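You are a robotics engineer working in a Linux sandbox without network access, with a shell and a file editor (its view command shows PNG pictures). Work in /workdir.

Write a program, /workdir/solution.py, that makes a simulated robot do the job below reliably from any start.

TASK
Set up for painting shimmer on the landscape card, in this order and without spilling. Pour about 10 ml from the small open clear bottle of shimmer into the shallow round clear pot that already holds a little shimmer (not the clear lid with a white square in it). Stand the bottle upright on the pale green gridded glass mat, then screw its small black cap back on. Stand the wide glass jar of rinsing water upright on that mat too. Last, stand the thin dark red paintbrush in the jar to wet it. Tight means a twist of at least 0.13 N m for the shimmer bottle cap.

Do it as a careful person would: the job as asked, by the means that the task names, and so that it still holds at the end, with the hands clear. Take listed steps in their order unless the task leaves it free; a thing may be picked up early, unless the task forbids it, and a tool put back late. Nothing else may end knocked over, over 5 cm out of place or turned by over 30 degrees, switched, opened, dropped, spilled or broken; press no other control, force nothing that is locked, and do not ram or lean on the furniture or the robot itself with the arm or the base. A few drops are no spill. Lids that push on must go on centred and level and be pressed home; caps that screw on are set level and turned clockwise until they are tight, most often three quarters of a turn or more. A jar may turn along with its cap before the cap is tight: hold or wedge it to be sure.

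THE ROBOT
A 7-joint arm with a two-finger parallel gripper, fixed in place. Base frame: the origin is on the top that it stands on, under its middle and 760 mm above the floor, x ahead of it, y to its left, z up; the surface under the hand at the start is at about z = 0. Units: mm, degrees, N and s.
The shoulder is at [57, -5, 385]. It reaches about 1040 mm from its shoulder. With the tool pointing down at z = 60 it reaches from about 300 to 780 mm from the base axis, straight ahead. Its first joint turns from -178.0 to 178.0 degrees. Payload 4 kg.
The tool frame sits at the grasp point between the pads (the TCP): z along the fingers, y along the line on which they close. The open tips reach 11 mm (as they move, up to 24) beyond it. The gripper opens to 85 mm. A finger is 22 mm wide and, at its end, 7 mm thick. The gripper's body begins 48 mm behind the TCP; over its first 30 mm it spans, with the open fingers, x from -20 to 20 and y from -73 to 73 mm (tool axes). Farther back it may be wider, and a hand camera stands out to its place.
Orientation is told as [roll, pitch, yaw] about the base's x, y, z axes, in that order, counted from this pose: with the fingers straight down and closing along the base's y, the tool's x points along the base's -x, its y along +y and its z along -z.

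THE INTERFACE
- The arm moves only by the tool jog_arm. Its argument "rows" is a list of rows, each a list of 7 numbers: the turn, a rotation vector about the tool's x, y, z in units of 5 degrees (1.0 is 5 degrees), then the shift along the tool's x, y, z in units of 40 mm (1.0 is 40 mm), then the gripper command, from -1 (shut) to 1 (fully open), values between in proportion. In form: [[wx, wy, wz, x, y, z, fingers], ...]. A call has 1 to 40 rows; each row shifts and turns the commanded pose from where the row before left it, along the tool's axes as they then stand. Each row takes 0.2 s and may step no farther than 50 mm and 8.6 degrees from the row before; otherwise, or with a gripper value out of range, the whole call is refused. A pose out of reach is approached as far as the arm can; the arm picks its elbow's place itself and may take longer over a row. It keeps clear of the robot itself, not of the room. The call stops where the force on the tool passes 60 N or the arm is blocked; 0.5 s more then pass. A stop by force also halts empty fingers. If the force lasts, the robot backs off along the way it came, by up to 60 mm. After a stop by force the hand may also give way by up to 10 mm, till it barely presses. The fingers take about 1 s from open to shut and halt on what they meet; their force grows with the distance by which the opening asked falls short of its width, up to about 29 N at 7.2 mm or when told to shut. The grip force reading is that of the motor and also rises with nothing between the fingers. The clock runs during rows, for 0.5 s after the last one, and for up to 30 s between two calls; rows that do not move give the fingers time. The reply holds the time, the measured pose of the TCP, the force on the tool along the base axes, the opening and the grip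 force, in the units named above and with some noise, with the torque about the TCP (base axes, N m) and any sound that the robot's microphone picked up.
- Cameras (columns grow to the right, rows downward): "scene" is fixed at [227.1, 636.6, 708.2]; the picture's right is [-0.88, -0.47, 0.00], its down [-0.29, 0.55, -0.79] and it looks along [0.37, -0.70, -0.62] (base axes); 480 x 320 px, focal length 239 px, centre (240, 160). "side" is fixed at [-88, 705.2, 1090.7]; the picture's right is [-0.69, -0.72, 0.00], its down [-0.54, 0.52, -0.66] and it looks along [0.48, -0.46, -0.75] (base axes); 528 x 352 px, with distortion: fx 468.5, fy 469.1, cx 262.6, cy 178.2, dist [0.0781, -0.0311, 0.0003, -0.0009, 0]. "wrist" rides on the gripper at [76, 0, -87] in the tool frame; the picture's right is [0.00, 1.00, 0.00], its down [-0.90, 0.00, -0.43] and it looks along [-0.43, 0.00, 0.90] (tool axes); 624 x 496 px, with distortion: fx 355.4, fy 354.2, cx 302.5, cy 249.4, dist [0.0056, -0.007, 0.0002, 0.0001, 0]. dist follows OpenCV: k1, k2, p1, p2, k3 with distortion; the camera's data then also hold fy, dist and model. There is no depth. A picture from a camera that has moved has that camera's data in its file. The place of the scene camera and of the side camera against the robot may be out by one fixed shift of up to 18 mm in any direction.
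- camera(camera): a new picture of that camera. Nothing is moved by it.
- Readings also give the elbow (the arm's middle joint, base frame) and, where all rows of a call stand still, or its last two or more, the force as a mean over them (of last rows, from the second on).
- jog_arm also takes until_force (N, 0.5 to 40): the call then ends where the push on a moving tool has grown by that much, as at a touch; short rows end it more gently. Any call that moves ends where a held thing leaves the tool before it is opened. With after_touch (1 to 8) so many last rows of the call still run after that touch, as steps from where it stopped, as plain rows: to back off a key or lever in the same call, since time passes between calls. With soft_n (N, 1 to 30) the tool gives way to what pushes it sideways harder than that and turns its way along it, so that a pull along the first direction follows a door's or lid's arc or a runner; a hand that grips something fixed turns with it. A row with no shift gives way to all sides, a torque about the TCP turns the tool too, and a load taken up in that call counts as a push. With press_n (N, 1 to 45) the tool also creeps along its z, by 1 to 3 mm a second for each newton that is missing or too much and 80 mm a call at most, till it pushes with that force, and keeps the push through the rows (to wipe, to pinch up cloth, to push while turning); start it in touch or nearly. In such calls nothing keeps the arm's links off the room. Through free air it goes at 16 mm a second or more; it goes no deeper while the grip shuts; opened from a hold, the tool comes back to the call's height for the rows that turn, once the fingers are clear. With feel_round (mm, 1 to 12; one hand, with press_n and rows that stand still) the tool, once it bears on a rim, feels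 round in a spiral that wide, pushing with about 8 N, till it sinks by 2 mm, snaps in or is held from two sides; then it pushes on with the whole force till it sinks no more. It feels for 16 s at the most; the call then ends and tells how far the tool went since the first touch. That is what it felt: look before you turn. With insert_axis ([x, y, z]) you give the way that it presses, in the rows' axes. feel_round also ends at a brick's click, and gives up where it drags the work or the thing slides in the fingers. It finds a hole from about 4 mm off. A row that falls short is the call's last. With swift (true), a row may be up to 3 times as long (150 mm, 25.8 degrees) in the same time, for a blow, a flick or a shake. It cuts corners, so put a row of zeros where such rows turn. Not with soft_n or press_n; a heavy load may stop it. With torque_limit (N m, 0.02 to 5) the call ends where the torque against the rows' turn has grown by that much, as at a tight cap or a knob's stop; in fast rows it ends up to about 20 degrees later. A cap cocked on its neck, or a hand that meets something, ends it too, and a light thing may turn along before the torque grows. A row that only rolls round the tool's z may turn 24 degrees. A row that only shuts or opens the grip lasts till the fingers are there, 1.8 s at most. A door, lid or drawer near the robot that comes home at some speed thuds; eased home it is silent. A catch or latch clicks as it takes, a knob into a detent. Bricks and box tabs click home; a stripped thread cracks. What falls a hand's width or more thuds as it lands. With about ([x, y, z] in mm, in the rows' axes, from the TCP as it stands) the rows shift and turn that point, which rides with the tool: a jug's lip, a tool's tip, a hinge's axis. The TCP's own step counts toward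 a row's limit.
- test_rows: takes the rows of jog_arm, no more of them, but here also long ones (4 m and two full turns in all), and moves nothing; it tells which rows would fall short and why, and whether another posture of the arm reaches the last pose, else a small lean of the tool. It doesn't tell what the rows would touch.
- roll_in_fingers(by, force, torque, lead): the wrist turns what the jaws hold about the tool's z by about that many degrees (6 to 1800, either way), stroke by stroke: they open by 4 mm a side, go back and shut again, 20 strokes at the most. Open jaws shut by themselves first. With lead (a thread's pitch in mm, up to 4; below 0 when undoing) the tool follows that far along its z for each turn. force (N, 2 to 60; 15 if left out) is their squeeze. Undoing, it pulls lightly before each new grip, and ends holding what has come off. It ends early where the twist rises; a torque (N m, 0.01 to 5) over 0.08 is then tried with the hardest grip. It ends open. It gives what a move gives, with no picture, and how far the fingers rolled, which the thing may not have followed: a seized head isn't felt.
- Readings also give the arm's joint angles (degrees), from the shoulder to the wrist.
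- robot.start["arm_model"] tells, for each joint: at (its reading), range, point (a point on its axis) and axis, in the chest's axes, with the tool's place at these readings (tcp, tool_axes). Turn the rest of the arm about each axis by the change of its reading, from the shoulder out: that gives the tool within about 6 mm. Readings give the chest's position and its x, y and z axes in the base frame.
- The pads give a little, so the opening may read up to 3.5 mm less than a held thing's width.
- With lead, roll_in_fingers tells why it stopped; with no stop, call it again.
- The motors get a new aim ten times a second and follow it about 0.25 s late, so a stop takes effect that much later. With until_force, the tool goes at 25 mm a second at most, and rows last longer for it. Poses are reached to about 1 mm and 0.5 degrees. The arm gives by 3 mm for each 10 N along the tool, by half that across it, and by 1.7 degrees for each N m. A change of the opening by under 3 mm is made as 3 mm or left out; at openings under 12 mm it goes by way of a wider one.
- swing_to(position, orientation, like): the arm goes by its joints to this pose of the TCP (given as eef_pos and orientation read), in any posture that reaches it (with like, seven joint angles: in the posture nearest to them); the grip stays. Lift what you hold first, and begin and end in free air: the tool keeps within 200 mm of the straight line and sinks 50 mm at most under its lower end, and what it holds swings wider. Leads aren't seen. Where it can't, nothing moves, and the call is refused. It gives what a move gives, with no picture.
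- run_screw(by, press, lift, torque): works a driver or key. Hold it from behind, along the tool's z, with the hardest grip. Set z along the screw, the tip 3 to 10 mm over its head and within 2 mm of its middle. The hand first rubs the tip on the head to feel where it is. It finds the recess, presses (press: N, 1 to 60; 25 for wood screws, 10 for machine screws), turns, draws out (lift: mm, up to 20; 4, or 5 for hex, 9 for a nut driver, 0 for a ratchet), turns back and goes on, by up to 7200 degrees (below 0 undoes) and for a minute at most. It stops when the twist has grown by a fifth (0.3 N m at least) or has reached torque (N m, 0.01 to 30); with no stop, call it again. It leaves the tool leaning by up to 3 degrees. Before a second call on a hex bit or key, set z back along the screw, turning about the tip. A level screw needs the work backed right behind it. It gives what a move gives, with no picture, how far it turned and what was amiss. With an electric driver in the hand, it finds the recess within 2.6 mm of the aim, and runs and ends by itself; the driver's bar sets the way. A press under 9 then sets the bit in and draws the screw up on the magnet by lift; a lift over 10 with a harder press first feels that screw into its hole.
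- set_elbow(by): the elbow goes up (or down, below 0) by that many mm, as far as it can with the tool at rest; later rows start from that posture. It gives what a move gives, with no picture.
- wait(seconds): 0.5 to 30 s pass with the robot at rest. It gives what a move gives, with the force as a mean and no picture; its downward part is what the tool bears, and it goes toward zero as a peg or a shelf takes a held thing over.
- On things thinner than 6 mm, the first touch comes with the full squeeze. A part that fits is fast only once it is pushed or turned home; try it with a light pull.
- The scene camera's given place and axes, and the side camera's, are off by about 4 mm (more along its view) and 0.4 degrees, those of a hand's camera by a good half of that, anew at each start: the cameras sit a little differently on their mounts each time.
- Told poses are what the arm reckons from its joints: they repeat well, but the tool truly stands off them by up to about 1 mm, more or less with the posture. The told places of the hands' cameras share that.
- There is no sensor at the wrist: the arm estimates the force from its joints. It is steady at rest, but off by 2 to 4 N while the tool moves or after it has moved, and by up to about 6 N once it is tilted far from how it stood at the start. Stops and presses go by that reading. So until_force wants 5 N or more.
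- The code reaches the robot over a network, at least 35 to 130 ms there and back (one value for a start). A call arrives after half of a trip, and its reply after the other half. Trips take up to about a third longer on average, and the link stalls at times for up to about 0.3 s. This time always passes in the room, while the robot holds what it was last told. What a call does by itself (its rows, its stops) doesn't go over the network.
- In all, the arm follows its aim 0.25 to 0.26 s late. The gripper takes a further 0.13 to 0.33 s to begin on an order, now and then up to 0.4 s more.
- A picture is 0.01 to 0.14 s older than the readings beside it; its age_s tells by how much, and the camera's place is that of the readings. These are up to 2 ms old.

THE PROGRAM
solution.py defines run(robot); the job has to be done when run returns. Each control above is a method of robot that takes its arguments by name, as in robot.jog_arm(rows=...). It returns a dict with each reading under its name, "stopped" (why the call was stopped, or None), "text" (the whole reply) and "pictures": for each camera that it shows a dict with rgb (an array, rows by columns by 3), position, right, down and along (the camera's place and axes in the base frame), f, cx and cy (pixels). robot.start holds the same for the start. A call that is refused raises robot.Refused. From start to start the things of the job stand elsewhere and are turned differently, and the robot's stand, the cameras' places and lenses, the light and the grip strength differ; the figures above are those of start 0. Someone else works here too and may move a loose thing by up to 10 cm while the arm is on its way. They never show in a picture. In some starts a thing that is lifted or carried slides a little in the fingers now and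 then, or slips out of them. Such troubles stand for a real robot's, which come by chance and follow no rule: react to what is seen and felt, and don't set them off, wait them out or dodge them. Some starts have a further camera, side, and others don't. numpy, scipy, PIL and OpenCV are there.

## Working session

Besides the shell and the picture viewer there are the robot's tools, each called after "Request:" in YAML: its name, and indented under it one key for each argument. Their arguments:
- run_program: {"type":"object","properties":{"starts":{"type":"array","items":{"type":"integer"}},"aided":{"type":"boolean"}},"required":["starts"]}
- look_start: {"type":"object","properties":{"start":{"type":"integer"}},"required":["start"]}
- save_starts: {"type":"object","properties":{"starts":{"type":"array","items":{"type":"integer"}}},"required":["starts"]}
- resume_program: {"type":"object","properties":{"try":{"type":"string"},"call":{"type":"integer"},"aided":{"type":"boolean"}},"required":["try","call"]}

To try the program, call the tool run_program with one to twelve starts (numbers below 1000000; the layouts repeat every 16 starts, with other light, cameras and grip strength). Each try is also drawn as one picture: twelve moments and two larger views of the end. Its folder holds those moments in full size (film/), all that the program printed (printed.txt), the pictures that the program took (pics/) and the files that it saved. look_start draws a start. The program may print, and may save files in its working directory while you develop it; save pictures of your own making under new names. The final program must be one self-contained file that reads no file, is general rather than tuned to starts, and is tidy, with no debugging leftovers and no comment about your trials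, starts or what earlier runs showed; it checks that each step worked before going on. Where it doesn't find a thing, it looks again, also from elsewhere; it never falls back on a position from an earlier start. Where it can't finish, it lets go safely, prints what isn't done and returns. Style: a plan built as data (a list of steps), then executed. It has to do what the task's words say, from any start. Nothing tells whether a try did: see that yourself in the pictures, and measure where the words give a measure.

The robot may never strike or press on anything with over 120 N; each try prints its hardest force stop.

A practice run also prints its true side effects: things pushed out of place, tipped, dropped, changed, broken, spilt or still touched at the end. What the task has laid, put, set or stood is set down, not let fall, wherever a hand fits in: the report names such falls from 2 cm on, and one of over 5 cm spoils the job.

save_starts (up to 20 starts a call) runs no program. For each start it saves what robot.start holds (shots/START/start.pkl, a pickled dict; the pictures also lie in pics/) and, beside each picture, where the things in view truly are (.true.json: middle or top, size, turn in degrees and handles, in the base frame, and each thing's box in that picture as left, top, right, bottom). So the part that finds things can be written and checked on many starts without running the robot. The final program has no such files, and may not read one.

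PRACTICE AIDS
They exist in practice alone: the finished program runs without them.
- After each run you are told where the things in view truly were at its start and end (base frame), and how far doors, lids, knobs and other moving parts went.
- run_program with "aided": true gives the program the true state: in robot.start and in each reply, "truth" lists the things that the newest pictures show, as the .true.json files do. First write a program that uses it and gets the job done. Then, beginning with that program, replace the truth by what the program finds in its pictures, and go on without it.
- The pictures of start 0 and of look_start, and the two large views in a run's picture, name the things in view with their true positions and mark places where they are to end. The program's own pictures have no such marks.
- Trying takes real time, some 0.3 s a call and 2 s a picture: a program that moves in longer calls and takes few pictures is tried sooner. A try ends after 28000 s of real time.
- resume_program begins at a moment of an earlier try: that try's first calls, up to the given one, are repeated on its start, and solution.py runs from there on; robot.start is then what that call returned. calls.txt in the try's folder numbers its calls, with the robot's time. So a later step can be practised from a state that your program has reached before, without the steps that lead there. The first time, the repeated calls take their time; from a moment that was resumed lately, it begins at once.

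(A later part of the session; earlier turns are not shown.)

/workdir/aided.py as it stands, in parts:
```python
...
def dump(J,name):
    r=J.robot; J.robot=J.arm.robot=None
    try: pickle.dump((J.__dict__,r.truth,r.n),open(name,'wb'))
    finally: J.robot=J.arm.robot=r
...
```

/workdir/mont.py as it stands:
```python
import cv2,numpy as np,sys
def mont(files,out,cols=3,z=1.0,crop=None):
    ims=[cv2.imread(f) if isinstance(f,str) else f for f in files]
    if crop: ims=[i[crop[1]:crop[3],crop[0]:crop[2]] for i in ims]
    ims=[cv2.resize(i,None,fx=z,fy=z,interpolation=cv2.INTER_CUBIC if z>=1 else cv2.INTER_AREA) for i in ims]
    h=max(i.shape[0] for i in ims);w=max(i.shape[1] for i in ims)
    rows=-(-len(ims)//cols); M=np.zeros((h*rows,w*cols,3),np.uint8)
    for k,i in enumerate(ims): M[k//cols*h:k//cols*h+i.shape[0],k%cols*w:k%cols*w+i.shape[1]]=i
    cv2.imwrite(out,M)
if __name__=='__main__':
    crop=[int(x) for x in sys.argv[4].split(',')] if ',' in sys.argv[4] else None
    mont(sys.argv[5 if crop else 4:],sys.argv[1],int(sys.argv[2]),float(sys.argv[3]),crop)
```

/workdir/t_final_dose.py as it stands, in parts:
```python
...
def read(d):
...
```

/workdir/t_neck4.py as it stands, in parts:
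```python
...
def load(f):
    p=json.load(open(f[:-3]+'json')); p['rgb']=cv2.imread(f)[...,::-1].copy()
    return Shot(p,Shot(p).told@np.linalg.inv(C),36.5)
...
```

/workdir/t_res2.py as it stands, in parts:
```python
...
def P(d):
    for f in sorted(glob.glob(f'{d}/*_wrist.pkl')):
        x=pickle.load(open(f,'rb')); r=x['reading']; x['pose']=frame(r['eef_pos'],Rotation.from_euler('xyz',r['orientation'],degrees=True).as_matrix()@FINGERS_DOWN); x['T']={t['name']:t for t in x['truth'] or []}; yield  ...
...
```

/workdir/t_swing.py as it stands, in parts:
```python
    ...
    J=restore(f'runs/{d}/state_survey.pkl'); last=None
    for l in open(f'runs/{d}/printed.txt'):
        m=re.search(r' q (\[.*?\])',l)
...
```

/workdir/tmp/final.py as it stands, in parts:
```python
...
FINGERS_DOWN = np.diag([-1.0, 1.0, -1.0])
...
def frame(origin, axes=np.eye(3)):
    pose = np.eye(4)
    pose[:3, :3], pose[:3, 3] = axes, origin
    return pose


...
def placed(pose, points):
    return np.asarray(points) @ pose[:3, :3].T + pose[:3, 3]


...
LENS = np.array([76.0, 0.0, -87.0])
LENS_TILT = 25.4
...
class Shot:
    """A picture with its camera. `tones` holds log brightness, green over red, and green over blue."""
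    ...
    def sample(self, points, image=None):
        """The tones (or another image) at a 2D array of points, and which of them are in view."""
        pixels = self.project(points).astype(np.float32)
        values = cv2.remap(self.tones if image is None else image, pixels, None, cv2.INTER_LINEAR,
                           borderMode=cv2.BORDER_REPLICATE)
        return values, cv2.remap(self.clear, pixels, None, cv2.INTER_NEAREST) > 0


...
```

View /workdir/tmp/m.png

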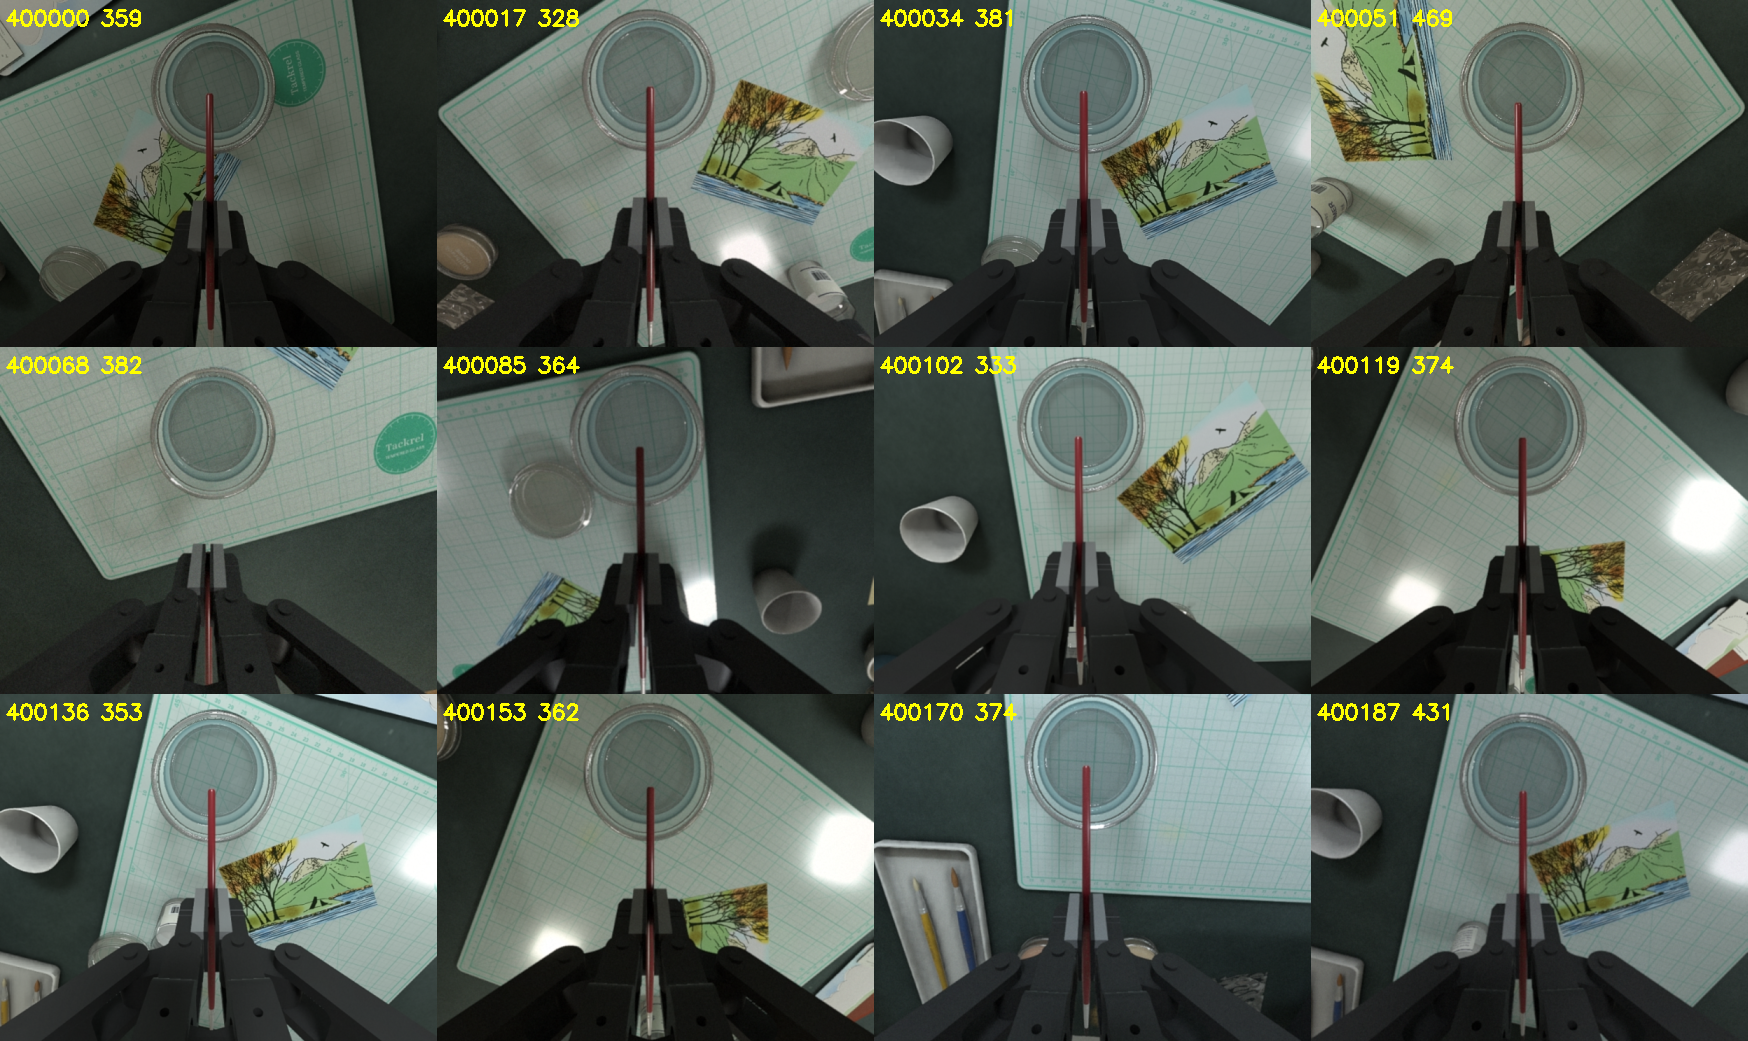

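```bash
cd /workdir && cat > tmp/probe.py <<'E'
import numpy as np
from scipy.spatial.transform import Rotation
def run(robot):
    s=robot.start
    print({k:s[k] for k in ('eef_pos','orientation','finger_gap','grip_force')})
    R=Rotation.from_euler('xyz',s['orientation'],degrees=True).as_matrix()@np.diag([-1.,1,-1])
    for cam in ('wrist','scene'):
        r=robot.camera(camera=cam)
        for t in r['truth']:
            if 'red paint' in t['name']:
                print(t); print('in tool',((np.array(t['centre'])-s['eef_pos'])@R).round(1), 'tool x',R[:,0].round(2))
E
cp tmp/probe.py solution.py; grep -n "centre\|tilt" dev.py | head
```

```text
29:        t=s.truth[name]; return np.array([*t['centre'][:2],t['foot_top_z'][0]],float)
32:            t=s.truth.get(n); print('   TRUTH',n,t and (t['centre'],t['yaw'],t['tilt'],t['foot_top_z'],{k:v for k,v in t.items() if k not in('name','centre','size','yaw','tilt','foot_top_z')}))
64:            v=V(x['pic']); c=np.array(x['T'][name]['centre'])+dz*UP; w=unit(c-v.o); rt=unit(np.cross(w,UP)) if abs(w[2])<.97 else v.A[0]; dn=np.cross(w,rt)
```

Request:
resume_program:
  try: "runs/059_start400068"
  call: 340
  aided: true

```text
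start 400068: the program ran to its end; ended at 511 s after 2 calls; force stops 0; side effects: brush is still touched; picture: runs/060_start400068/film.png
truly, at the start (base frame, mm): shimmer bottle middle [578.0, 170.0, 37.0], turned 7.0 degrees; clear shimmer pot middle [379.0, 509.0, 15.0], turned -153.0 degrees; glass craft mat middle [290.0, 467.0, 3.0], turned -90.0 degrees; rinsing jar middle [574.0, 527.0, 37.0], turned -142.0 degrees; fine red paintbrush middle [317.0, 598.0, 7.0], turned 176.0 degrees; shimmer bottle cap middle [30.0, 350.0, 7.0], turned -90.0 degrees; landscape card middle [298.0, 412.0, 7.0], turned -136.0 degrees; cloud stencil pack middle [272.0, 226.0, 4.0], turned -81.0 degrees; red rubber stamp strip middle [277.0, 206.0, 2.0], turned -99.0 degrees
truly, at the end (base frame, mm): shimmer bottle middle [427.0, 431.0, 42.0], turned -76.0 degrees; clear shimmer pot middle [379.0, 509.0, 15.0], turned -153.0 degrees; glass craft mat middle [290.0, 467.0, 3.0], turned -90.0 degrees; rinsing jar middle [221.0, 493.0, 42.0], turned -142.0 degrees; fine red paintbrush middle [85.0, 540.0, 100.0], turned 162.0 degrees; landscape card middle [298.0, 412.0, 7.0], turned -136.0 degrees; shimmer bottle cap middle [427.0, 431.0, 75.0], turned 146.0 degrees; ochre pastel lid middle [351.0, 727.0, 12.0], turned -4.0 degrees; ochre pastel pan middle [351.0, 727.0, 7.0], turned -4.0 degrees; empty cellophane sleeve middle [242.0, 799.0, 1.0], its own corners [[169.0, 824.0, 0.0], [190.0, 742.0, 1.0], [316.0, 774.0, 2.0], [295.0, 856.0, 2.0]], 100% lying open; cloud stencil pack middle [272.0, 226.0, 4.0], turned -81.0 degrees; red rubber stamp strip middle [277.0, 206.0, 2.0], turned -99.0 degrees; peach pastel lid middle [442.0, 733.0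, 12.0], turned 13.0 degrees; peach pastel pan middle [442.0, 733.0, 7.0], turned 13.0 degrees; white mixing cup middle [525.0, 435.0, 20.0], turned -90.0 degrees; clear pot lid middle [435.0, 217.0, 5.0], turned 136.0 degrees
{'eef_pos': [165.4, 514.1, 121.3], 'orientation': [0.2, 0.2, 161.8], 'finger_gap': 3.7, 'grip_force': 28.0}
{'name': 'fine red paintbrush', 'centre': [85.0, 540.0, 100.0], 'size': [178.0, 5.0, 5.0], 'yaw': 162.0, 'tilt': 2, 'foot_top_z': [96.0, 103.0]}
in tool [-84.5   0.4  21. ] tool x [ 0.95 -0.31  0.  ]
{'name': 'fine red paintbrush', 'centre': [85.0, 540.0, 100.0], 'size': [178.0, 5.0, 5.0], 'yaw': 162.0, 'tilt': 2, 'foot_top_z': [96.0, 103.0]}
in tool [-84.5   0.4  21. ] tool x [ 0.95 -0.31  0.  ]
```

Request:
resume_program:
  try: "runs/059_start400068"
  call: 337
  aided: true

```text
start 400068: the program ran to its end; ended at 505 s after 2 calls; force stops 0; side effects: brush is still touched; picture: runs/061_start400068/film.png
truly, at the start (base frame, mm): shimmer bottle middle [578.0, 170.0, 37.0], turned 7.0 degrees; clear shimmer pot middle [379.0, 509.0, 15.0], turned -153.0 degrees; glass craft mat middle [290.0, 467.0, 3.0], turned -90.0 degrees; rinsing jar middle [574.0, 527.0, 37.0], turned -142.0 degrees; fine red paintbrush middle [317.0, 598.0, 7.0], turned 176.0 degrees; shimmer bottle cap middle [30.0, 350.0, 7.0], turned -90.0 degrees; landscape card middle [298.0, 412.0, 7.0], turned -136.0 degrees; cloud stencil pack middle [272.0, 226.0, 4.0], turned -81.0 degrees; red rubber stamp strip middle [277.0, 206.0, 2.0], turned -99.0 degrees
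truly, at the end (base frame, mm): shimmer bottle middle [427.0, 431.0, 42.0], turned -76.0 degrees; clear shimmer pot middle [379.0, 509.0, 15.0], turned -153.0 degrees; glass craft mat middle [290.0, 467.0, 3.0], turned -90.0 degrees; rinsing jar middle [221.0, 493.0, 42.0], turned -142.0 degrees; fine red paintbrush middle [262.0, 602.0, 25.0], turned 176.0 degrees; ochre pastel lid middle [351.0, 727.0, 12.0], turned -4.0 degrees; ochre pastel pan middle [351.0, 727.0, 7.0], turned -4.0 degrees; peach pastel lid middle [442.0, 733.0, 12.0], turned 13.0 degrees; peach pastel pan middle [442.0, 733.0, 7.0], turned 13.0 degrees; shimmer bottle cap middle [427.0, 431.0, 75.0], turned 146.0 degrees; landscape card middle [298.0, 412.0, 7.0], turned -136.0 degrees; blue paintbrush middle [523.0, 720.0, 9.0], turned -90.0 degrees; empty cellophane sleeve middle [242.0, 799.0, 1.0], its own corners [[169.0, 824.0, 0.0], [190.0, 742.0, 1.0], [316.0, 774.0, 2.0], [295.0, 856.0, 2.0]], 100% lying open; white brush tray middle [545.0, 720.0, 7.0], turned -90.0 degrees; white mixing cup middle [525.0, 435.0, 20.0], turned -90.0 degrees; yellow paintbrush middle [560.0, 720.0, 8.0], turned -90.0 degrees
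{'eef_pos': [346.4, 596.2, 46.2], 'orientation': [0.0, 0.0, 176.2], 'finger_gap': 3.7, 'grip_force': 28.7}
{'name': 'fine red paintbrush', 'centre': [262.0, 602.0, 25.0], 'size': [178.0, 5.0, 5.0], 'yaw': 176.0, 'tilt': 2, 'foot_top_z': [21.0, 28.0]}
in tool [-84.6  -0.2  21.2] tool x [ 1.   -0.07  0.  ]
{'name': 'fine red paintbrush', 'centre': [262.0, 602.0, 25.0], 'size': [178.0, 5.0, 5.0], 'yaw': 176.0, 'tilt': 2, 'foot_top_z': [21.0, 28.0]}
in tool [-84.6  -0.2  21.2] tool x [ 1.   -0.07  0.  ]
```

```bash
cd /workdir && cat src/c_desk.py | sed -n 1,260p
```

```text
# ---------------------------------------------------------------- the desk and what stands on it

CELL = 4.0
LOW, TALLEST = 24.0, 112.0
STAND = np.array([[-115.0, -150.0, 0.0], [125.0, 220.0, 105.0]])


@dataclass(eq=False)
class Round:
    """An upright round thing. `foot` is the middle of its base; `taper` lists (height, radius) pairs.

    `sag` is the room that it is given to slide down in the fingers. `shots` holds close pictures of it for as long
    as it has not been touched since. It is `early` while the step before standing it on the mat is far from done.
    """
    name: str
    radius: float
    height: float
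    looks: "Looks" = None
    sag: float = 0.0
    taper: tuple = ()
    foot: np.ndarray = None
    heading: float = 0.0
    shots: list = None
    early: bool = False

    @property
    def pose(self):
        return frame(self.foot, turn(self.heading * UP))

    @property
    def tall(self):
        return 50 < self.height

    def radius_at(self, z):
        return np.interp(z, *zip((0, self.radius), *self.taper))

    def shell(self, margin=0.0):
        """Points on its surface, in its own frame."""
        ring, heights = along(np.arange(0, 360, 15.0)), np.linspace(0, self.height + margin, 15)
        return np.concatenate([(self.radius_at(z) + margin) * ring + z * UP for z in heights])

    def distance(self, points):
        return np.maximum(apart(points, self.foot) - self.radius, points[..., 2] - self.foot[2] - self.height)


@dataclass(eq=False)
class Brush:
    """`foot` is its middle as it lies, and `heading` leads from the bristles to the end of the handle."""
    name: str
    radius: float
    length: float
    foot: np.ndarray = None
    heading: float = 0.0
    shots: list = None
    tall, early, sag = False, False, 0.0

    @property
    def pose(self):
        return frame(self.foot + self.radius * UP, turn(self.heading * UP))

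    def shell(self, margin=0.0):
        line = np.linspace(-1, 1, 19)[:, None] * [self.length / 2 + margin, 0, 0]
        return np.concatenate([line + [0, side * (self.radius + margin), 0] for side in (-1, 1)])

    def distance(self, points):
        local = placed(np.linalg.inv(self.pose), points)
        local[..., 0] -= np.clip(local[..., 0], -self.length / 2, self.length / 2)
        return np.linalg.norm(local, axis=-1) - self.radius


class Desk:
    """The heights of what stands on the desk, and the desk's outline, beyond which there may be a wall.

    `inside` tells how far each cell lies within the mat, and `plain` how far within a patch of bare desk.
    """

    def __init__(self, shots, mat, base):
        self.mat, self.base = mat, base
        self.grid = lattice(mat.centre, 680, CELL)
        self.inside = mat.inside(self.grid)
        views = [shot.sample(self.grid) for shot in shots]
        self.mat_tone, self.desk_tone = (np.median(np.concatenate([tones[seen & where] for tones, seen in views]), 0)
                                         for where in (self.inside > 15, np.abs(self.inside + 80) < 60))
        self.views, self.plain = [], np.zeros(self.inside.shape)
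        self.bare, self.seen = np.zeros((2, *self.inside.shape), bool)
        self.depth = self.covered = self.heights = self.air = None

    def cell(self, points):
        return (np.asarray(points)[..., :2] - self.grid[0, 0, :2]) / CELL

    def index(self, points):
        """The rows and columns of the cells under these points."""
        return tuple(np.moveaxis(np.clip(np.rint(self.cell(points)).astype(int), 0, len(self.grid) - 1), -1, 0)[::-1])

    def lookup(self, layer, points):
        return layer[self.index(points)]

    def add(self, shot, things):
        """Notes where a picture shows the bare desk or mat, and what the things of the job hide in it."""
        tones, seen = shot.sample(self.grid, blurred(shot.tones, 1.5))
        from_desk, from_mat = tones - self.desk_tone, tones - self.mat_tone
        desk = (np.abs(from_desk[..., 1]) < 0.06) & (np.abs(from_desk[..., 2]) < 0.07)
        mat = (from_mat[..., 1] > -0.04) & (np.abs(from_mat[..., 2]) < 0.06)
        bare = ndimage.binary_opening(np.where(self.inside > -12, mat, desk) & seen, disc(1))
        explained = np.zeros(bare.shape, np.uint8)
        for thing in things:
            shell = placed(thing.pose, thing.shell(5))
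            shadow = shot.eye + (shell - shot.eye) * shot.eye[2] / (shot.eye[2] - shell[:, 2:])
            cv2.fillConvexPoly(explained, cv2.convexHull(np.rint(self.cell(shadow)).astype(np.int32)), 1)
        self.views.append((shot.eye, bare, seen & ~bare & (explained == 0)))
        self.bare |= bare
        self.seen |= seen
        even = np.abs(tones[..., 0] - blurred(tones[..., 0], 1.5)) < 0.06
        self.plain = np.maximum(self.plain, CELL * ndimage.distance_transform_edt(desk & seen & even & (self.inside < 0)))

    def carve(self, things):
        """Maps the space that no picture sees through. Where it hides no bare ground, it counts as low."""
        parts, _ = ndimage.label(ndimage.binary_opening(self.bare, disc(2)) | (self.inside > -20))
        reach = (parts == parts[self.inside > 0][0]) | (apart(self.grid, self.base) < 400)
        for thing in things:
            reach |= thing.distance(self.grid) < 10
        top = cv2.fillConvexPoly(np.zeros(reach.shape, np.uint8), cv2.convexHull(np.argwhere(reach.T).astype(np.int32)), 1)
        self.depth = CELL * (ndimage.distance_transform_edt(top) - ndimage.distance_transform_edt(top == 0))
        self.covered = ~self.bare & (self.depth > 0) & (np.any([hidden for *_, hidden in self.views], 0) | ~self.seen)
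        fringe = ndimage.binary_dilation(self.covered, disc(1))
        kinds = [(bare + 2 * ndimage.binary_erosion(hidden & ~fringe, disc(1))).astype(np.uint8)
                 for _, bare, hidden in self.views]
        levels = np.arange(0.0, TALLEST + 40, CELL)
        heights, standing = np.zeros(top.shape), self.covered.copy()
        for z in levels[levels <= TALLEST]:
            behind = []
            for (eye, _, _), kind in zip(self.views, kinds):
                scale, (x, y) = eye[2] / (eye[2] - z), self.cell(eye)
                stretch = np.array([[scale, 0, x * (1 - scale)], [0, scale, y * (1 - scale)]])
                behind.append(cv2.warpAffine(kind, stretch, kind.shape, flags=cv2.INTER_NEAREST | cv2.WARP_INVERSE_MAP))
            behind = np.array(behind)
            standing &= ~(behind == 1).any(0)
            heights[standing & ((behind == 2).any(0) | ((z <= LOW) & (self.inside < -12)))] = z
        self.heights = ndimage.grey_opening(heights, 2)
        self.air = CELL * ndimage.distance_transform_edt(self.heights[..., None] < np.maximum(levels, 1)) - CELL / 2

    def clearance(self, points, things):
        """How near each row of points comes to the wall, the robot's stand, the clutter and the things."""
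        z = points[..., 2]
        gaps = np.min([self.lookup(self.depth, points) - 4 - np.maximum(z - 60, 0) / 4,
                       np.maximum(STAND[0] - points, points - STAND[1]).max(-1), apart(points, self.base) - 110], 0)
        low = z < TALLEST + 36
        air = self.air[(*self.index(points[low]), np.maximum(z[low] / CELL, 0).astype(int))]
        gaps[low] = np.min([gaps[low], air, *(thing.distance(points[low]) for thing in things)], 0)
        return np.minimum(gaps.min(-1), 40.0)
```

```bash
cd /workdir && cat src/d_pilot.py; sed -n 1,110p src/b_shots.py
```

```text
# ---------------------------------------------------------------- getting about

CRUISE = 170.0
WRIST_TO_TCP = 310.0
ROOM, MARGIN = 8.0, 4.0


class Pilot:
    """Takes the hand from place to place, changing the arm's posture in free air where that is needed."""

    def __init__(self, arm, things):
        self.arm, self.chain, self.things = arm, arm.chain, things
        self.desk, self.refused = None, []

    @property
    def bearing(self):
        return heading_of(self.arm.pose[:3, 3] - self.chain.foot if self.chain.lane is None else self.chain.lane)

    def clearance(self, poses, gap, without=None, load=None):
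        """How near the hand, with the points of a load, comes to anything at each of these poses."""
        points = hand_points(round(gap)) if load is None else np.vstack([hand_points(round(gap)), load])
        poses = np.asarray(poses)
        points = points @ poses[:, :3, :3].transpose(0, 2, 1) + poses[:, None, :3, 3]
        headroom = np.minimum(self.chain.headroom(points[:, ::9]).min(1), 40.0)
        if self.desk is None:
            return headroom
        others = [thing for thing in self.things if thing is not without and thing.foot is not None]
        return np.minimum(headroom, self.desk.clearance(points, others))

    def passable(self, path, gap, need, without=None, load=None):
        """Whether a path keeps this clearance, or gains it as it leaves a tight start."""
        clearance, places = self.clearance(path, gap, without, load), np.asarray(path)[:, :3, 3]
        gained = clearance[0] - CELL + np.linalg.norm(places - places[0], axis=1) / 8
        return bool((clearance >= np.minimum(need, gained)).all())

    def hub(self, pose):
        """The same attitude with the wrist drawn in and up, where the hand can swing freely."""
        out, reach = along(self.bearing), WRIST_TO_TCP * pose[:3, 2]
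        wrist = self.chain.foot + (380 + 0.8 * max(0.0, -reach @ out)) * out + 560 * UP
        return frame(wrist + reach, pose[:3, :3])

    def over(self, pose):
        """A pose at cruising height from which to come down to this one, drawn back if a wall is near."""
        choices = [raised(backed(pose, back), CRUISE) for back in (0, 40, 80)]
        return next((high for high in choices if self.clearance([high], 85) > 2 * MARGIN), pose)

    def way(self, goal, rate=None, direct=False):
        """A way to the goal as its stops and the postures, the best first, of which to take one first; or None.

        `rate` tells how much room postures at the goal have for what is to follow.
        """
        def rated(q, start, stops):
            path = route(start, stops)
            q, room = self.chain.follow(q, path, ROOM)
            live = room > ROOM
            if not live.any() or not self.passable([start, *path], 85, MARGIN):
                return np.zeros(len(q))
            if rate:
                room[live] = np.minimum(room[live], rate(q[live]))
            return room

        here, hub = self.arm.pose, self.hub(goal)
        stops = [self.over(here), self.over(goal), goal]
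        if rated(self.arm.joints[None], here, stops)[0] > ROOM and self.arm.manages(stops):
            return stops, []
        if direct:
            return None
        postures = self.chain.postures(hub)
        room = rated(postures, hub, stops[1:])
        merit = np.minimum(room, 25) - np.abs(postures - self.arm.joints).max(1) / 60 - np.abs(postures[:, 2]) / 25
        postures = [postures[k] for k in np.argsort(-merit)
                    if room[k] > ROOM and all(np.abs(postures[k] - other).max() > 20 for other in self.refused)]
        return (stops[1:], postures) if postures else None

    def take(self, way):
        stops, postures = way
        if postures:
            self.change_posture(stops, postures)
        self.arm.move(*stops)

    def change_posture(self, stops, postures):
        """Draws the hand in and swings to a posture that suits the stops, by way of a plain one if need be."""
        arm, hub = self.arm, self.hub(stops[-1])
        arm.jog(route(arm.aim, [self.over(arm.pose), self.hub(arm.pose)]))
        plain = self.hub(hand_pose(np.zeros(3), self.bearing))
        detours = sorted(self.chain.postures(plain), key=lambda q: abs(q[2]))[:2]
        for detour in [None, *detours]:
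            if detour is None or arm.swing(plain, detour):
                if any(arm.swing(hub, posture) and arm.manages(stops) for posture in postures[:8]):
                    return
        self.refused += postures[:8]
        raise Setback("the arm found no way to change its posture")

    def visit(self, goals, direct=False):
        """Goes to the first of these poses that can be reached, by preference without a change of posture."""
        goals = [goal for goal in goals if self.clearance([goal], 85) > 3 * MARGIN]
        for plain in (True,) if direct else (True, False):
            for goal in goals:
                way = self.way(goal, direct=plain)
                if way:
                    self.take(way)
                    return True
        return False
# ---------------------------------------------------------------- pictures

MAT_SIDE, MAT_TOP = 356.0, 5.0
LENS = np.array([76.0, 0.0, -87.0])
LENS_TILT = 25.4


def lattice(centre, half, cell, z=0.0):
    """A level square grid of points; rows run along y and columns along x."""
    ticks = cell * np.arange(-round(half / cell), round(half / cell) + 1)
    x, y = np.meshgrid(centre[0] + ticks, centre[1] + ticks)
    return np.dstack([x, y, np.full_like(x, z)])


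def blurred(image, sigma):
    return cv2.GaussianBlur(np.asarray(image, np.float32), (0, 0), sigma)


def disc(radius):
    return cv2.getStructuringElement(cv2.MORPH_ELLIPSE, (2 * round(radius) + 1,) * 2)


class Shot:
    """A picture with its camera. `tones` holds log brightness, green over red, and green over blue."""

    def __init__(self, picture, tool=None, gap=None):
        self.rgb = np.ascontiguousarray(picture["rgb"])
        self.told = frame(picture["position"], np.column_stack([picture[k] for k in ("right", "down", "along")]))
        if tool is not None:
            self.told[:3, 3] = placed(tool, LENS)
        self.camera, self.tool = self.told, tool
        self.focal = np.array([picture["f"], picture.get("fy", picture["f"])])
        self.middle = np.array([picture["cx"], picture["cy"]])
        self.dist = np.array(picture.get("dist", np.zeros(5)), float)
        red, green, blue = np.log(self.rgb.astype(np.float32) + 6).transpose(2, 0, 1)
        self.tones = np.dstack([(red + green + blue) / 3, green - red, green - blue])
        self.clear = np.ones(self.rgb.shape[:2], np.uint8)
        if tool is not None:
            for box in hand_boxes(gap)[:5]:
                self.hide(placed(tool, np.stack(np.meshgrid(*(box + [-3, 3])), -1).reshape(-1, 3)))

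    @property
    def eye(self):
        return self.camera[:3, 3]

    def hide(self, points):
        """Leaves out the part of the picture that these points enclose."""
        seen = (points - self.eye) @ self.camera[:3, :3]
        pixels = seen[:, :2] / np.maximum(seen[:, 2:], 2.0) * self.focal + self.middle
        cv2.fillConvexPoly(self.clear, cv2.convexHull(pixels.astype(np.int32)), 0)

    def sight(self, pixel):
        """The line of sight through a pixel, in the camera's axes."""
        bent = (np.asarray(pixel) - self.middle) / self.focal
        return unit(np.r_[cv2.undistortPoints(bent.reshape(1, 1, 2), np.eye(3), self.dist).ravel(), 1.0])

    def project(self, points):
        seen = (points - self.eye) @ self.camera[:3, :3]
        x, y = np.moveaxis(seen[..., :2] / np.maximum(seen[..., 2:], 1e-3), -1, 0)
        rr = np.minimum(x * x + y * y, 3.0)
        k1, k2, p1, p2, k3 = self.dist
        gain = 1 + rr * (k1 + rr * (k2 + rr * k3))
        bent = np.stack([x * gain + 2 * p1 * x * y + p2 * (rr + 2 * x * x),
                         y * gain + 2 * p2 * x * y + p1 * (rr + 2 * y * y)], -1)
        return np.where((rr < 3.0)[..., None], bent * self.focal + self.middle, -99.0)

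    def sample(self, points, image=None):
        """The tones (or another image) at a 2D array of points, and which of them are in view."""
        pixels = self.project(points).astype(np.float32)
        values = cv2.remap(self.tones if image is None else image, pixels, None, cv2.INTER_LINEAR,
                           borderMode=cv2.BORDER_REPLICATE)
        return values, cv2.remap(self.clear, pixels, None, cv2.INTER_NEAREST) > 0


@dataclass
class Mat:
    centre: np.ndarray
    heading: float

    def inside(self, points):
        """How far points lie within the mat's outline (below 0 outside)."""
        local = (np.asarray(points) - self.centre) @ turn(self.heading * UP)
        return MAT_SIDE / 2 - np.abs(local[..., :2]).max(-1)

    def floor(self, point):
        """Height of the surface under a point."""
        return MAT_TOP if self.inside(point) > 0 else 0.0


def find_mat(shots, around, reach):
    """The pale square on the dark desk, or None."""
    cell = 5.0
    grid = lattice(around, reach, cell, MAT_TOP)
    slopes, count = np.zeros(grid.shape[:2] + (2,), np.float32), np.zeros(grid.shape[:2], np.float32)
    for shot in shots:
        tones, seen = shot.sample(grid)
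        seen = cv2.erode(seen.astype(np.uint8), disc(3))
        slope = np.dstack(np.gradient(blurred(tones[..., 0], 2.0))[::-1])
        slopes += seen[..., None] * slope / (np.linalg.norm(slope, axis=2, keepdims=True) + 0.06)
        count += seen
    slopes /= np.maximum(count, 1)[..., None]
    half = int(0.72 * MAT_SIDE / cell)
    run = np.linspace(-0.45, 0.45, 64)[:, None] * MAT_SIDE
    best, found = 0.25, None
    for heading in np.arange(0.0, 90.0, 2.0):
        kernel = np.zeros((2 * half + 1, 2 * half + 1, 2), np.float32)
        for side in heading + np.arange(0, 360, 90):
            edge = np.rint((along(side) * MAT_SIDE / 2 + run * along(side + 90)) / cell).astype(int) + half
            np.add.at(kernel, (edge[:, 1], edge[:, 0]), -along(side)[:2] / (4 * len(run)))
        score = sum(cv2.filter2D(slopes[..., k], -1, kernel[..., k], borderType=cv2.BORDER_CONSTANT) for k in (0, 1))
```

```bash
cd /workdir && cp old/final_059.py solution.py && grep -h "HELD red" runs/*/log.txt | awk '{$1="";$2="";$3="";$4="";print}' | sort | uniq -c | sort -k1,1nr | awk '{print}' | head -80 | cut -c1-70 | paste - - ; cat dev.py | sed -n 1,60p; cat t_final_dose.py
```

```text
      2     0. 0.5] 0 0	      2     0.3 0.5] 1 0
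      1     -0.1 -0. ] 1 0	      1     -0.1 0.3] 2 0.4
      1     -0.1 0.3] 75 76	      1     -0.1 0.7] 75 76
      1     -0.2 0.5] 51 63	      1     -0.2 0.6] 0 0
      1     -0.3 -0. ] 0 0	      1     -0.3 -0.4] 51 63
      1     -0.4 0.1] 63 63	      1     -0.4 0.2] 50 63
      1     -0.4 0.2] 51 63	      1     -0.4 0.3] 0 0.2
      1     -0.4 0.5] 1 0	      1     -0.5 -0.4] 51 63
      1     -0.7 0.1] 62 63	      1     -0.8 -0.3] 76 76
      1     -1.5 -0.8] 51 63	      1     -1.6 -1. ] 75 76
      1     -2.2 -0. ] 62 63	      1     0. -0.1 0.5] 1 0
      1     0. -0.3 0.5] 1 0	      1     0. -0.4 -0.5] 0 0
      1     0. 0.2] 0 0	      1     0. 0.4] 63 63
      1     0.1 -0. ] 0 0	      1     0.1 -0.2 0.3] 1 0
      1     0.1 -0.5] 51 63	      1     0.1 0. -0.4] 1 0.1
      1     0.1 0.1] 0 0.1	      1     0.1 0.2] 1 0
      1     0.1 0.4] 0 0.4	      1     0.1 0.5] 0 0
      1     0.1 0.5] 1 0.4	      1     0.2 0. ] 1 0.1
      1     0.2 0.2] 1 0	      1     0.2 0.3 -0.3] 0 0
      1     0.2 0.3] 1 0	      1     0.2 0.5] 0 0
      1     0.2 0.5] 63 63	      1     0.2 0.8] 0 0
      1     0.3 -0.1 0. ] 76 76	      1     0.3 -0.4 0. ] 1 0
      1     0.3 -0.8 -0.3] 0 0	      1     0.3 -2.3 0.1] 63 63
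      1     0.3 0.3] 75 76	      1     0.3 0.8] 1 0
      1     0.4 -0.4 -0.3] 1 0.1	      1     0.4 0. -0.1] 0 0
      1     0.4 0.3] 0 0.1	      1     0.5 -0. 0.6] 1 0.1
      1     0.5 -0.4 -0.4] 0 0	      1     0.5 0.5] 0 0
      1     0.5 0.6] 0 0	      1     0.6 -0.2 -0.5] 1 0
      1     0.6 -0.4 0.9] 1 0	      1     0.6 0.1] 0 0
      1     0.7 -0.5 0.1] 63 63	      1     0.7 -2.4 2. ] 76 76
      1     0.8 -0.3 -0.3] 1 0	      1     0.8 -0.4 0.1] 76 76
      1     0.8 -0.6 0.4] 0 0.1	      1     0.8 0.2 -0.2] 1 0
      1     0.8 0.5] 51 63	      1     0.9 -0.7 -0.4] 62 63
      1     0.9 -0.8 0.1] 1 0.3	      1     0.9 -0.8 0.2] 1 0.3
      1     0.9 0.3 -0.4] 1 0	      1     0.9 0.4 -0.3] 1 0
      1     0.9 0.7] 0 0	      1     1. -0.5 0.4] 1 0
      1     1. -0.6 0.1] 1 0.2	      1     1. -0.6 0.2] 1 0
      1     1. 0.5 -0.3] 1 0.3	      1     1. 0.7 -0.1] 1 0
      1     1.1 -0. -0.3] 1 0	      1     1.2 -0.1 0.2] 0 0
      1     1.2 -0.2 -0.6] 1 0	      1     1.2 -0.5 0.2] 3 0
"development helpers: loads src parts, logs calls, saves pictures"
import glob,pickle,time,sys,os
for _f in sorted(glob.glob('/workdir/src/*.py')): exec(compile(open(_f).read(),_f,'exec'),globals())
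class Spy:
    def __init__(s,robot,verbose=True):
        s._r=robot; s.start=robot.start; s.Refused=robot.Refused; s.n=0; s.last=robot.start; s.verbose=verbose; s.tag=''; s.truth={}
        s.note(robot.start)
    def note(s,l):
        s.now={t['name']:t for t in l.get('truth') or []}; s.truth.update(s.now)
    def __getattr__(s,name):
        def f(**k):
            try: l=getattr(s._r,name)(**k)
            except s.Refused as e: print('  REFUSED',name,np.round(k.get('like',[])),str(e)[:200]); raise
            s.n+=1; s.note(l)
            if name=='camera':
                c=k['camera']; pic=dict(l['pictures'][c]); pic.pop('rgb')
                pickle.dump(dict(pic=pic,reading={a:b for a,b in s.last.items() if a in('eef_pos','orientation','finger_gap','time','joint angles')},truth=l.get('truth'),tag=s.tag),open(f'{s.n:03d}_{c}.pkl','wb'))
                if s.verbose: print(f'#{s.n} camera {c} {s.tag}')
            elif 'eef_pos' in l:
                s.last=l
                extra=[x for x in l['text'].split('\n') if not x.startswith(('time','eef','orient','wrist_f','moment','finger_gap','grip_f','joint','elbow','chest'))]
                if s.verbose: print(f'#{s.n}',name,{a:b for a,b in k.items() if a not in('rows','position','orientation','like')} or '',len(k.get('rows',[])),'t',l['time'],l['eef_pos'],l['orientation'],'F',l['wrist_force'],'M',l['moment'],'gap',l['finger_gap'],l['grip_force'],'q',[round(x) for x in l['joint angles']],*extra)
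            elif s.verbose and 'in reach' not in l['text'][:24]: print(f'#{s.n}',name,l['text'][:300])
            return l
        return f
    def pic(s,tag,cam='wrist'):
        s.tag=tag; l=s.camera(camera=cam); s.tag=''; return l
    def at(s,name):
        t=s.truth[name]; return np.array([*t['centre'][:2],t['foot_top_z'][0]],float)
    def show(s,*names):
        for n in names:
            t=s.truth.get(n); print('   TRUTH',n,t and (t['centre'],t['yaw'],t['tilt'],t['foot_top_z'],{k:v for k,v in t.items() if k not in('name','centre','size','yaw','tilt','foot_top_z')}))
def loadrun(d,cam='wrist'):
    out=[]
    pngs=sorted(glob.glob(f'{d}/pics/*_{cam}.png'),key=lambda f:int(os.path.basename(f).split('_')[0]))
    pk=sorted(glob.glob(f'{d}/*_{cam}.pkl')); pngs=pngs[len(pngs)-len(pk):]
    for f,png in zip(pk,pngs):
        x=pickle.load(open(f,'rb')); x['n']=int(os.path.basename(f).split('_')[0])
        x['pic']['rgb']=cv2.imread(png)[...,::-1].copy()
        r=x['reading']; x['pose']=frame(r['eef_pos'],Rotation.from_euler('xyz',r['orientation'],degrees=True).as_matrix()@FINGERS_DOWN)
        x['T']={t['name']:t for t in x['truth'] or []}
        out.append(x)
    return out

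def sheet(d,tags,cols=3,z=1.0,crop=None,cam='wrist',out='/workdir/tmp/m.png',gam=1.0):
    from mont import mont
    if os.path.exists(out): os.remove(out)
    L=loadrun(d,cam); ims=[]
    for t in tags:
        for x in L:
            if x['tag']==t or x['n']==t:
                i=x['pic']['rgb'][...,::-1]
                if crop: i=i[crop[1]:crop[3],crop[0]:crop[2]]
                i=cv2.resize((255*(i/255.)**gam).astype(np.uint8),None,fx=z,fy=z,interpolation=cv2.INTER_CUBIC if z>=1 else cv2.INTER_AREA)
                cv2.putText(i,f"{x['n']} {x['tag']}",(4,14),0,.5,(0,255,255)); ims.append(i)
    mont(ims,out,cols)
def crops(d,tags,name,half=45,out='/workdir/tmp/m.png',cols=4,px=440,gam=0.8,dz=0,show=True):
    "crops round a true thing, scaled alike"
    from cam0 import View as V
    from mont import mont
"level in the open bottle through a try, from its pictures; args: run prefix"
from dev import *
import json
from mont import mont
def pics(d):
    for f in sorted(glob.glob(d+'/pics/*_wrist.png'),key=lambda f:int(os.path.basename(f).split('_')[0])):
        p=json.load(open(f[:-3]+'json')); yield int(os.path.basename(f).split('_')[0]),p,f
def read(d):
    out=[]
    for n,p,f in pics(d):
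        a=np.radians(LENS_TILT/2); v=np.cos(a)*np.array(p['along'])-np.sin(a)*np.array(p['down']); eye=np.array(p['position'])
        if abs(np.degrees(np.arccos(-v[2]))-38)>1.5: continue
        best=None
        for dist in (200,250,290,330):
            t=eye+dist*v
            if 14<t[2]<28:
                p['rgb']=cv2.imread(f)[...,::-1].copy(); s=Shot(p); foot=at_height(t,0 if not out else 5 if t[2]>21 else 0)
                pose,m=fit_edges([s],BOTTLE.edges,frame(foot),np.eye(3)[:2],6)
                _,capped=fit_edges([s],CAP.edges,shifted(pose,63*UP),np.eye(3)[:2],1.5)
                dark=np.median(s.sample(pose[:3,3]+lattice((0,0),7,1,77))[0][...,0])-np.median(s.sample(pose[:3,3]+lattice((0,0),7,1,25))[0][...,0])
                if m>0.6:
                    L=liquid_level([s],pose[:3,3])
                    if L: out.append((n,L,s,pose[:3,3]))
    return out
def crop(s,foot,txt):
    c=s.project((foot+34*UP)[None])[0]; v=s.project((foot+60*UP)[None])[0]-c
    k=np.linalg.norm(s.eye-foot)/250*2.2
    M=cv2.getRotationMatrix2D(tuple(map(float,c)),np.degrees(np.arctan2(v[0],-v[1])),k); M[:,2]+=np.array([80,120])-c
    i=cv2.warpAffine(s.rgb[...,::-1],M,(160,240),flags=cv2.INTER_CUBIC); i=(255*(i/255.)**.75).astype(np.uint8)
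    cv2.putText(i,txt,(2,12),0,.42,(0,255,255)); return i
if __name__=='__main__':
    ims=[]
    for d in sorted(glob.glob(f'runs/{sys.argv[1]}_start*')):
        R=read(d); st=d.split('start')[1]
        open_=[x for x in R if x[0]<R[-1][0]-35] or R
        print(st,' '.join(f'{n}:{L:.1f}' for n,L,*_ in R),'| ml',round(float(np.mean([x[1] for x in R[:2]])-np.mean([x[1] for x in open_[-2:]]))/LEVEL_PER_ML,1))
        ims+=[crop(*R[0][2:],f'{st} {R[0][1]:.1f}'),crop(*open_[-1][2:],f'after {open_[-1][1]:.1f}')]
    mont(ims,'/workdir/tmp/m.png',8)
```

```bash
cd /workdir && cat > t_handle.py <<'E'
from dev import *
import json
def tool_of(p):
    r,d,a=(np.array(p[k]) for k in('right','down','along')); t=np.radians(LENS_TILT)
    x=-np.cos(t)*d-np.sin(t)*a; z=-np.sin(t)*d+np.cos(t)*a
    R=Rotation.from_matrix(np.column_stack([x,r,z])).as_matrix()
    return frame(np.array(p['position'])-R@LENS,R)
def gather():
    out=[]
    for d in sorted(glob.glob('runs/0[2-9]*_start*')):
        if glob.glob(d+'/*_wrist.pkl'):
            pk=sorted(glob.glob(f'{d}/*_wrist.pkl'))
            pngs=sorted(glob.glob(f'{d}/pics/*_wrist.png'),key=lambda f:int(os.path.basename(f).split('_')[0])); pngs=pngs[len(pngs)-len(pk):]
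            for f,png in zip(pk,pngs):
                x=pickle.load(open(f,'rb')); r=x['reading']
                if 2<r['finger_gap']<6 and 'brush' in x['tag']:
                    p=dict(x['pic']); p['rgb']=cv2.imread(png)[...,::-1].copy()
                    pose=frame(r['eef_pos'],Rotation.from_euler('xyz',r['orientation'],degrees=True).as_matrix()@FINGERS_DOWN)
                    T={t['name']:t for t in x['truth'] or []}.get('fine red paintbrush')
                    out.append((png,p,pose,None if T is None else (np.array(T['centre'])-pose[:3,3])@pose[:3,:3]))
        elif os.path.exists(d+'/printed.txt') and 'Done: stand the jar' in open(d+'/printed.txt').read():
            pngs=sorted(glob.glob(f'{d}/pics/*_wrist.png'),key=lambda f:int(os.path.basename(f).split('_')[0]))
            if '059_start400068' in d: sel=[d+'/pics/382_wrist.png']
            elif 'Done: stand the brush' in open(d+'/printed.txt').read(): sel=[pngs[-3]]
            else: sel=[]
            for png in sel:
                p=json.load(open(png[:-3]+'json')); p['rgb']=cv2.imread(png)[...,::-1].copy()
                out.append((png,p,tool_of(p),None))
    return out
if __name__=='__main__':
    D=gather(); pickle.dump(D,open('tmp/handles.pkl','wb')); print(len(D))
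    runs=np.arange(5,100,0.25); across=np.arange(-8,8.1,0.25); ims=[]
    for png,p,tool,T in D:
        s=Shot(p,tool,4); pts=np.zeros((len(runs),len(across),3)); pts[...,0]=runs[::-1,None]; pts[...,1]=across; pts[...,2]=21
        im=s.sample(placed(tool,pts),s.rgb)[0][...,::-1].copy(); im=(255*(im/255.)**.7).astype(np.uint8)
        cv2.putText(im,str(len(ims)),(2,12),0,.4,(0,255,255)); ims.append(cv2.resize(im,None,fx=.7,fy=.7,interpolation=cv2.INTER_AREA))
    from mont import mont
    mont(ims,'/workdir/tmp/m.png',40)
E
python t_handle.py
```

```text
144
```

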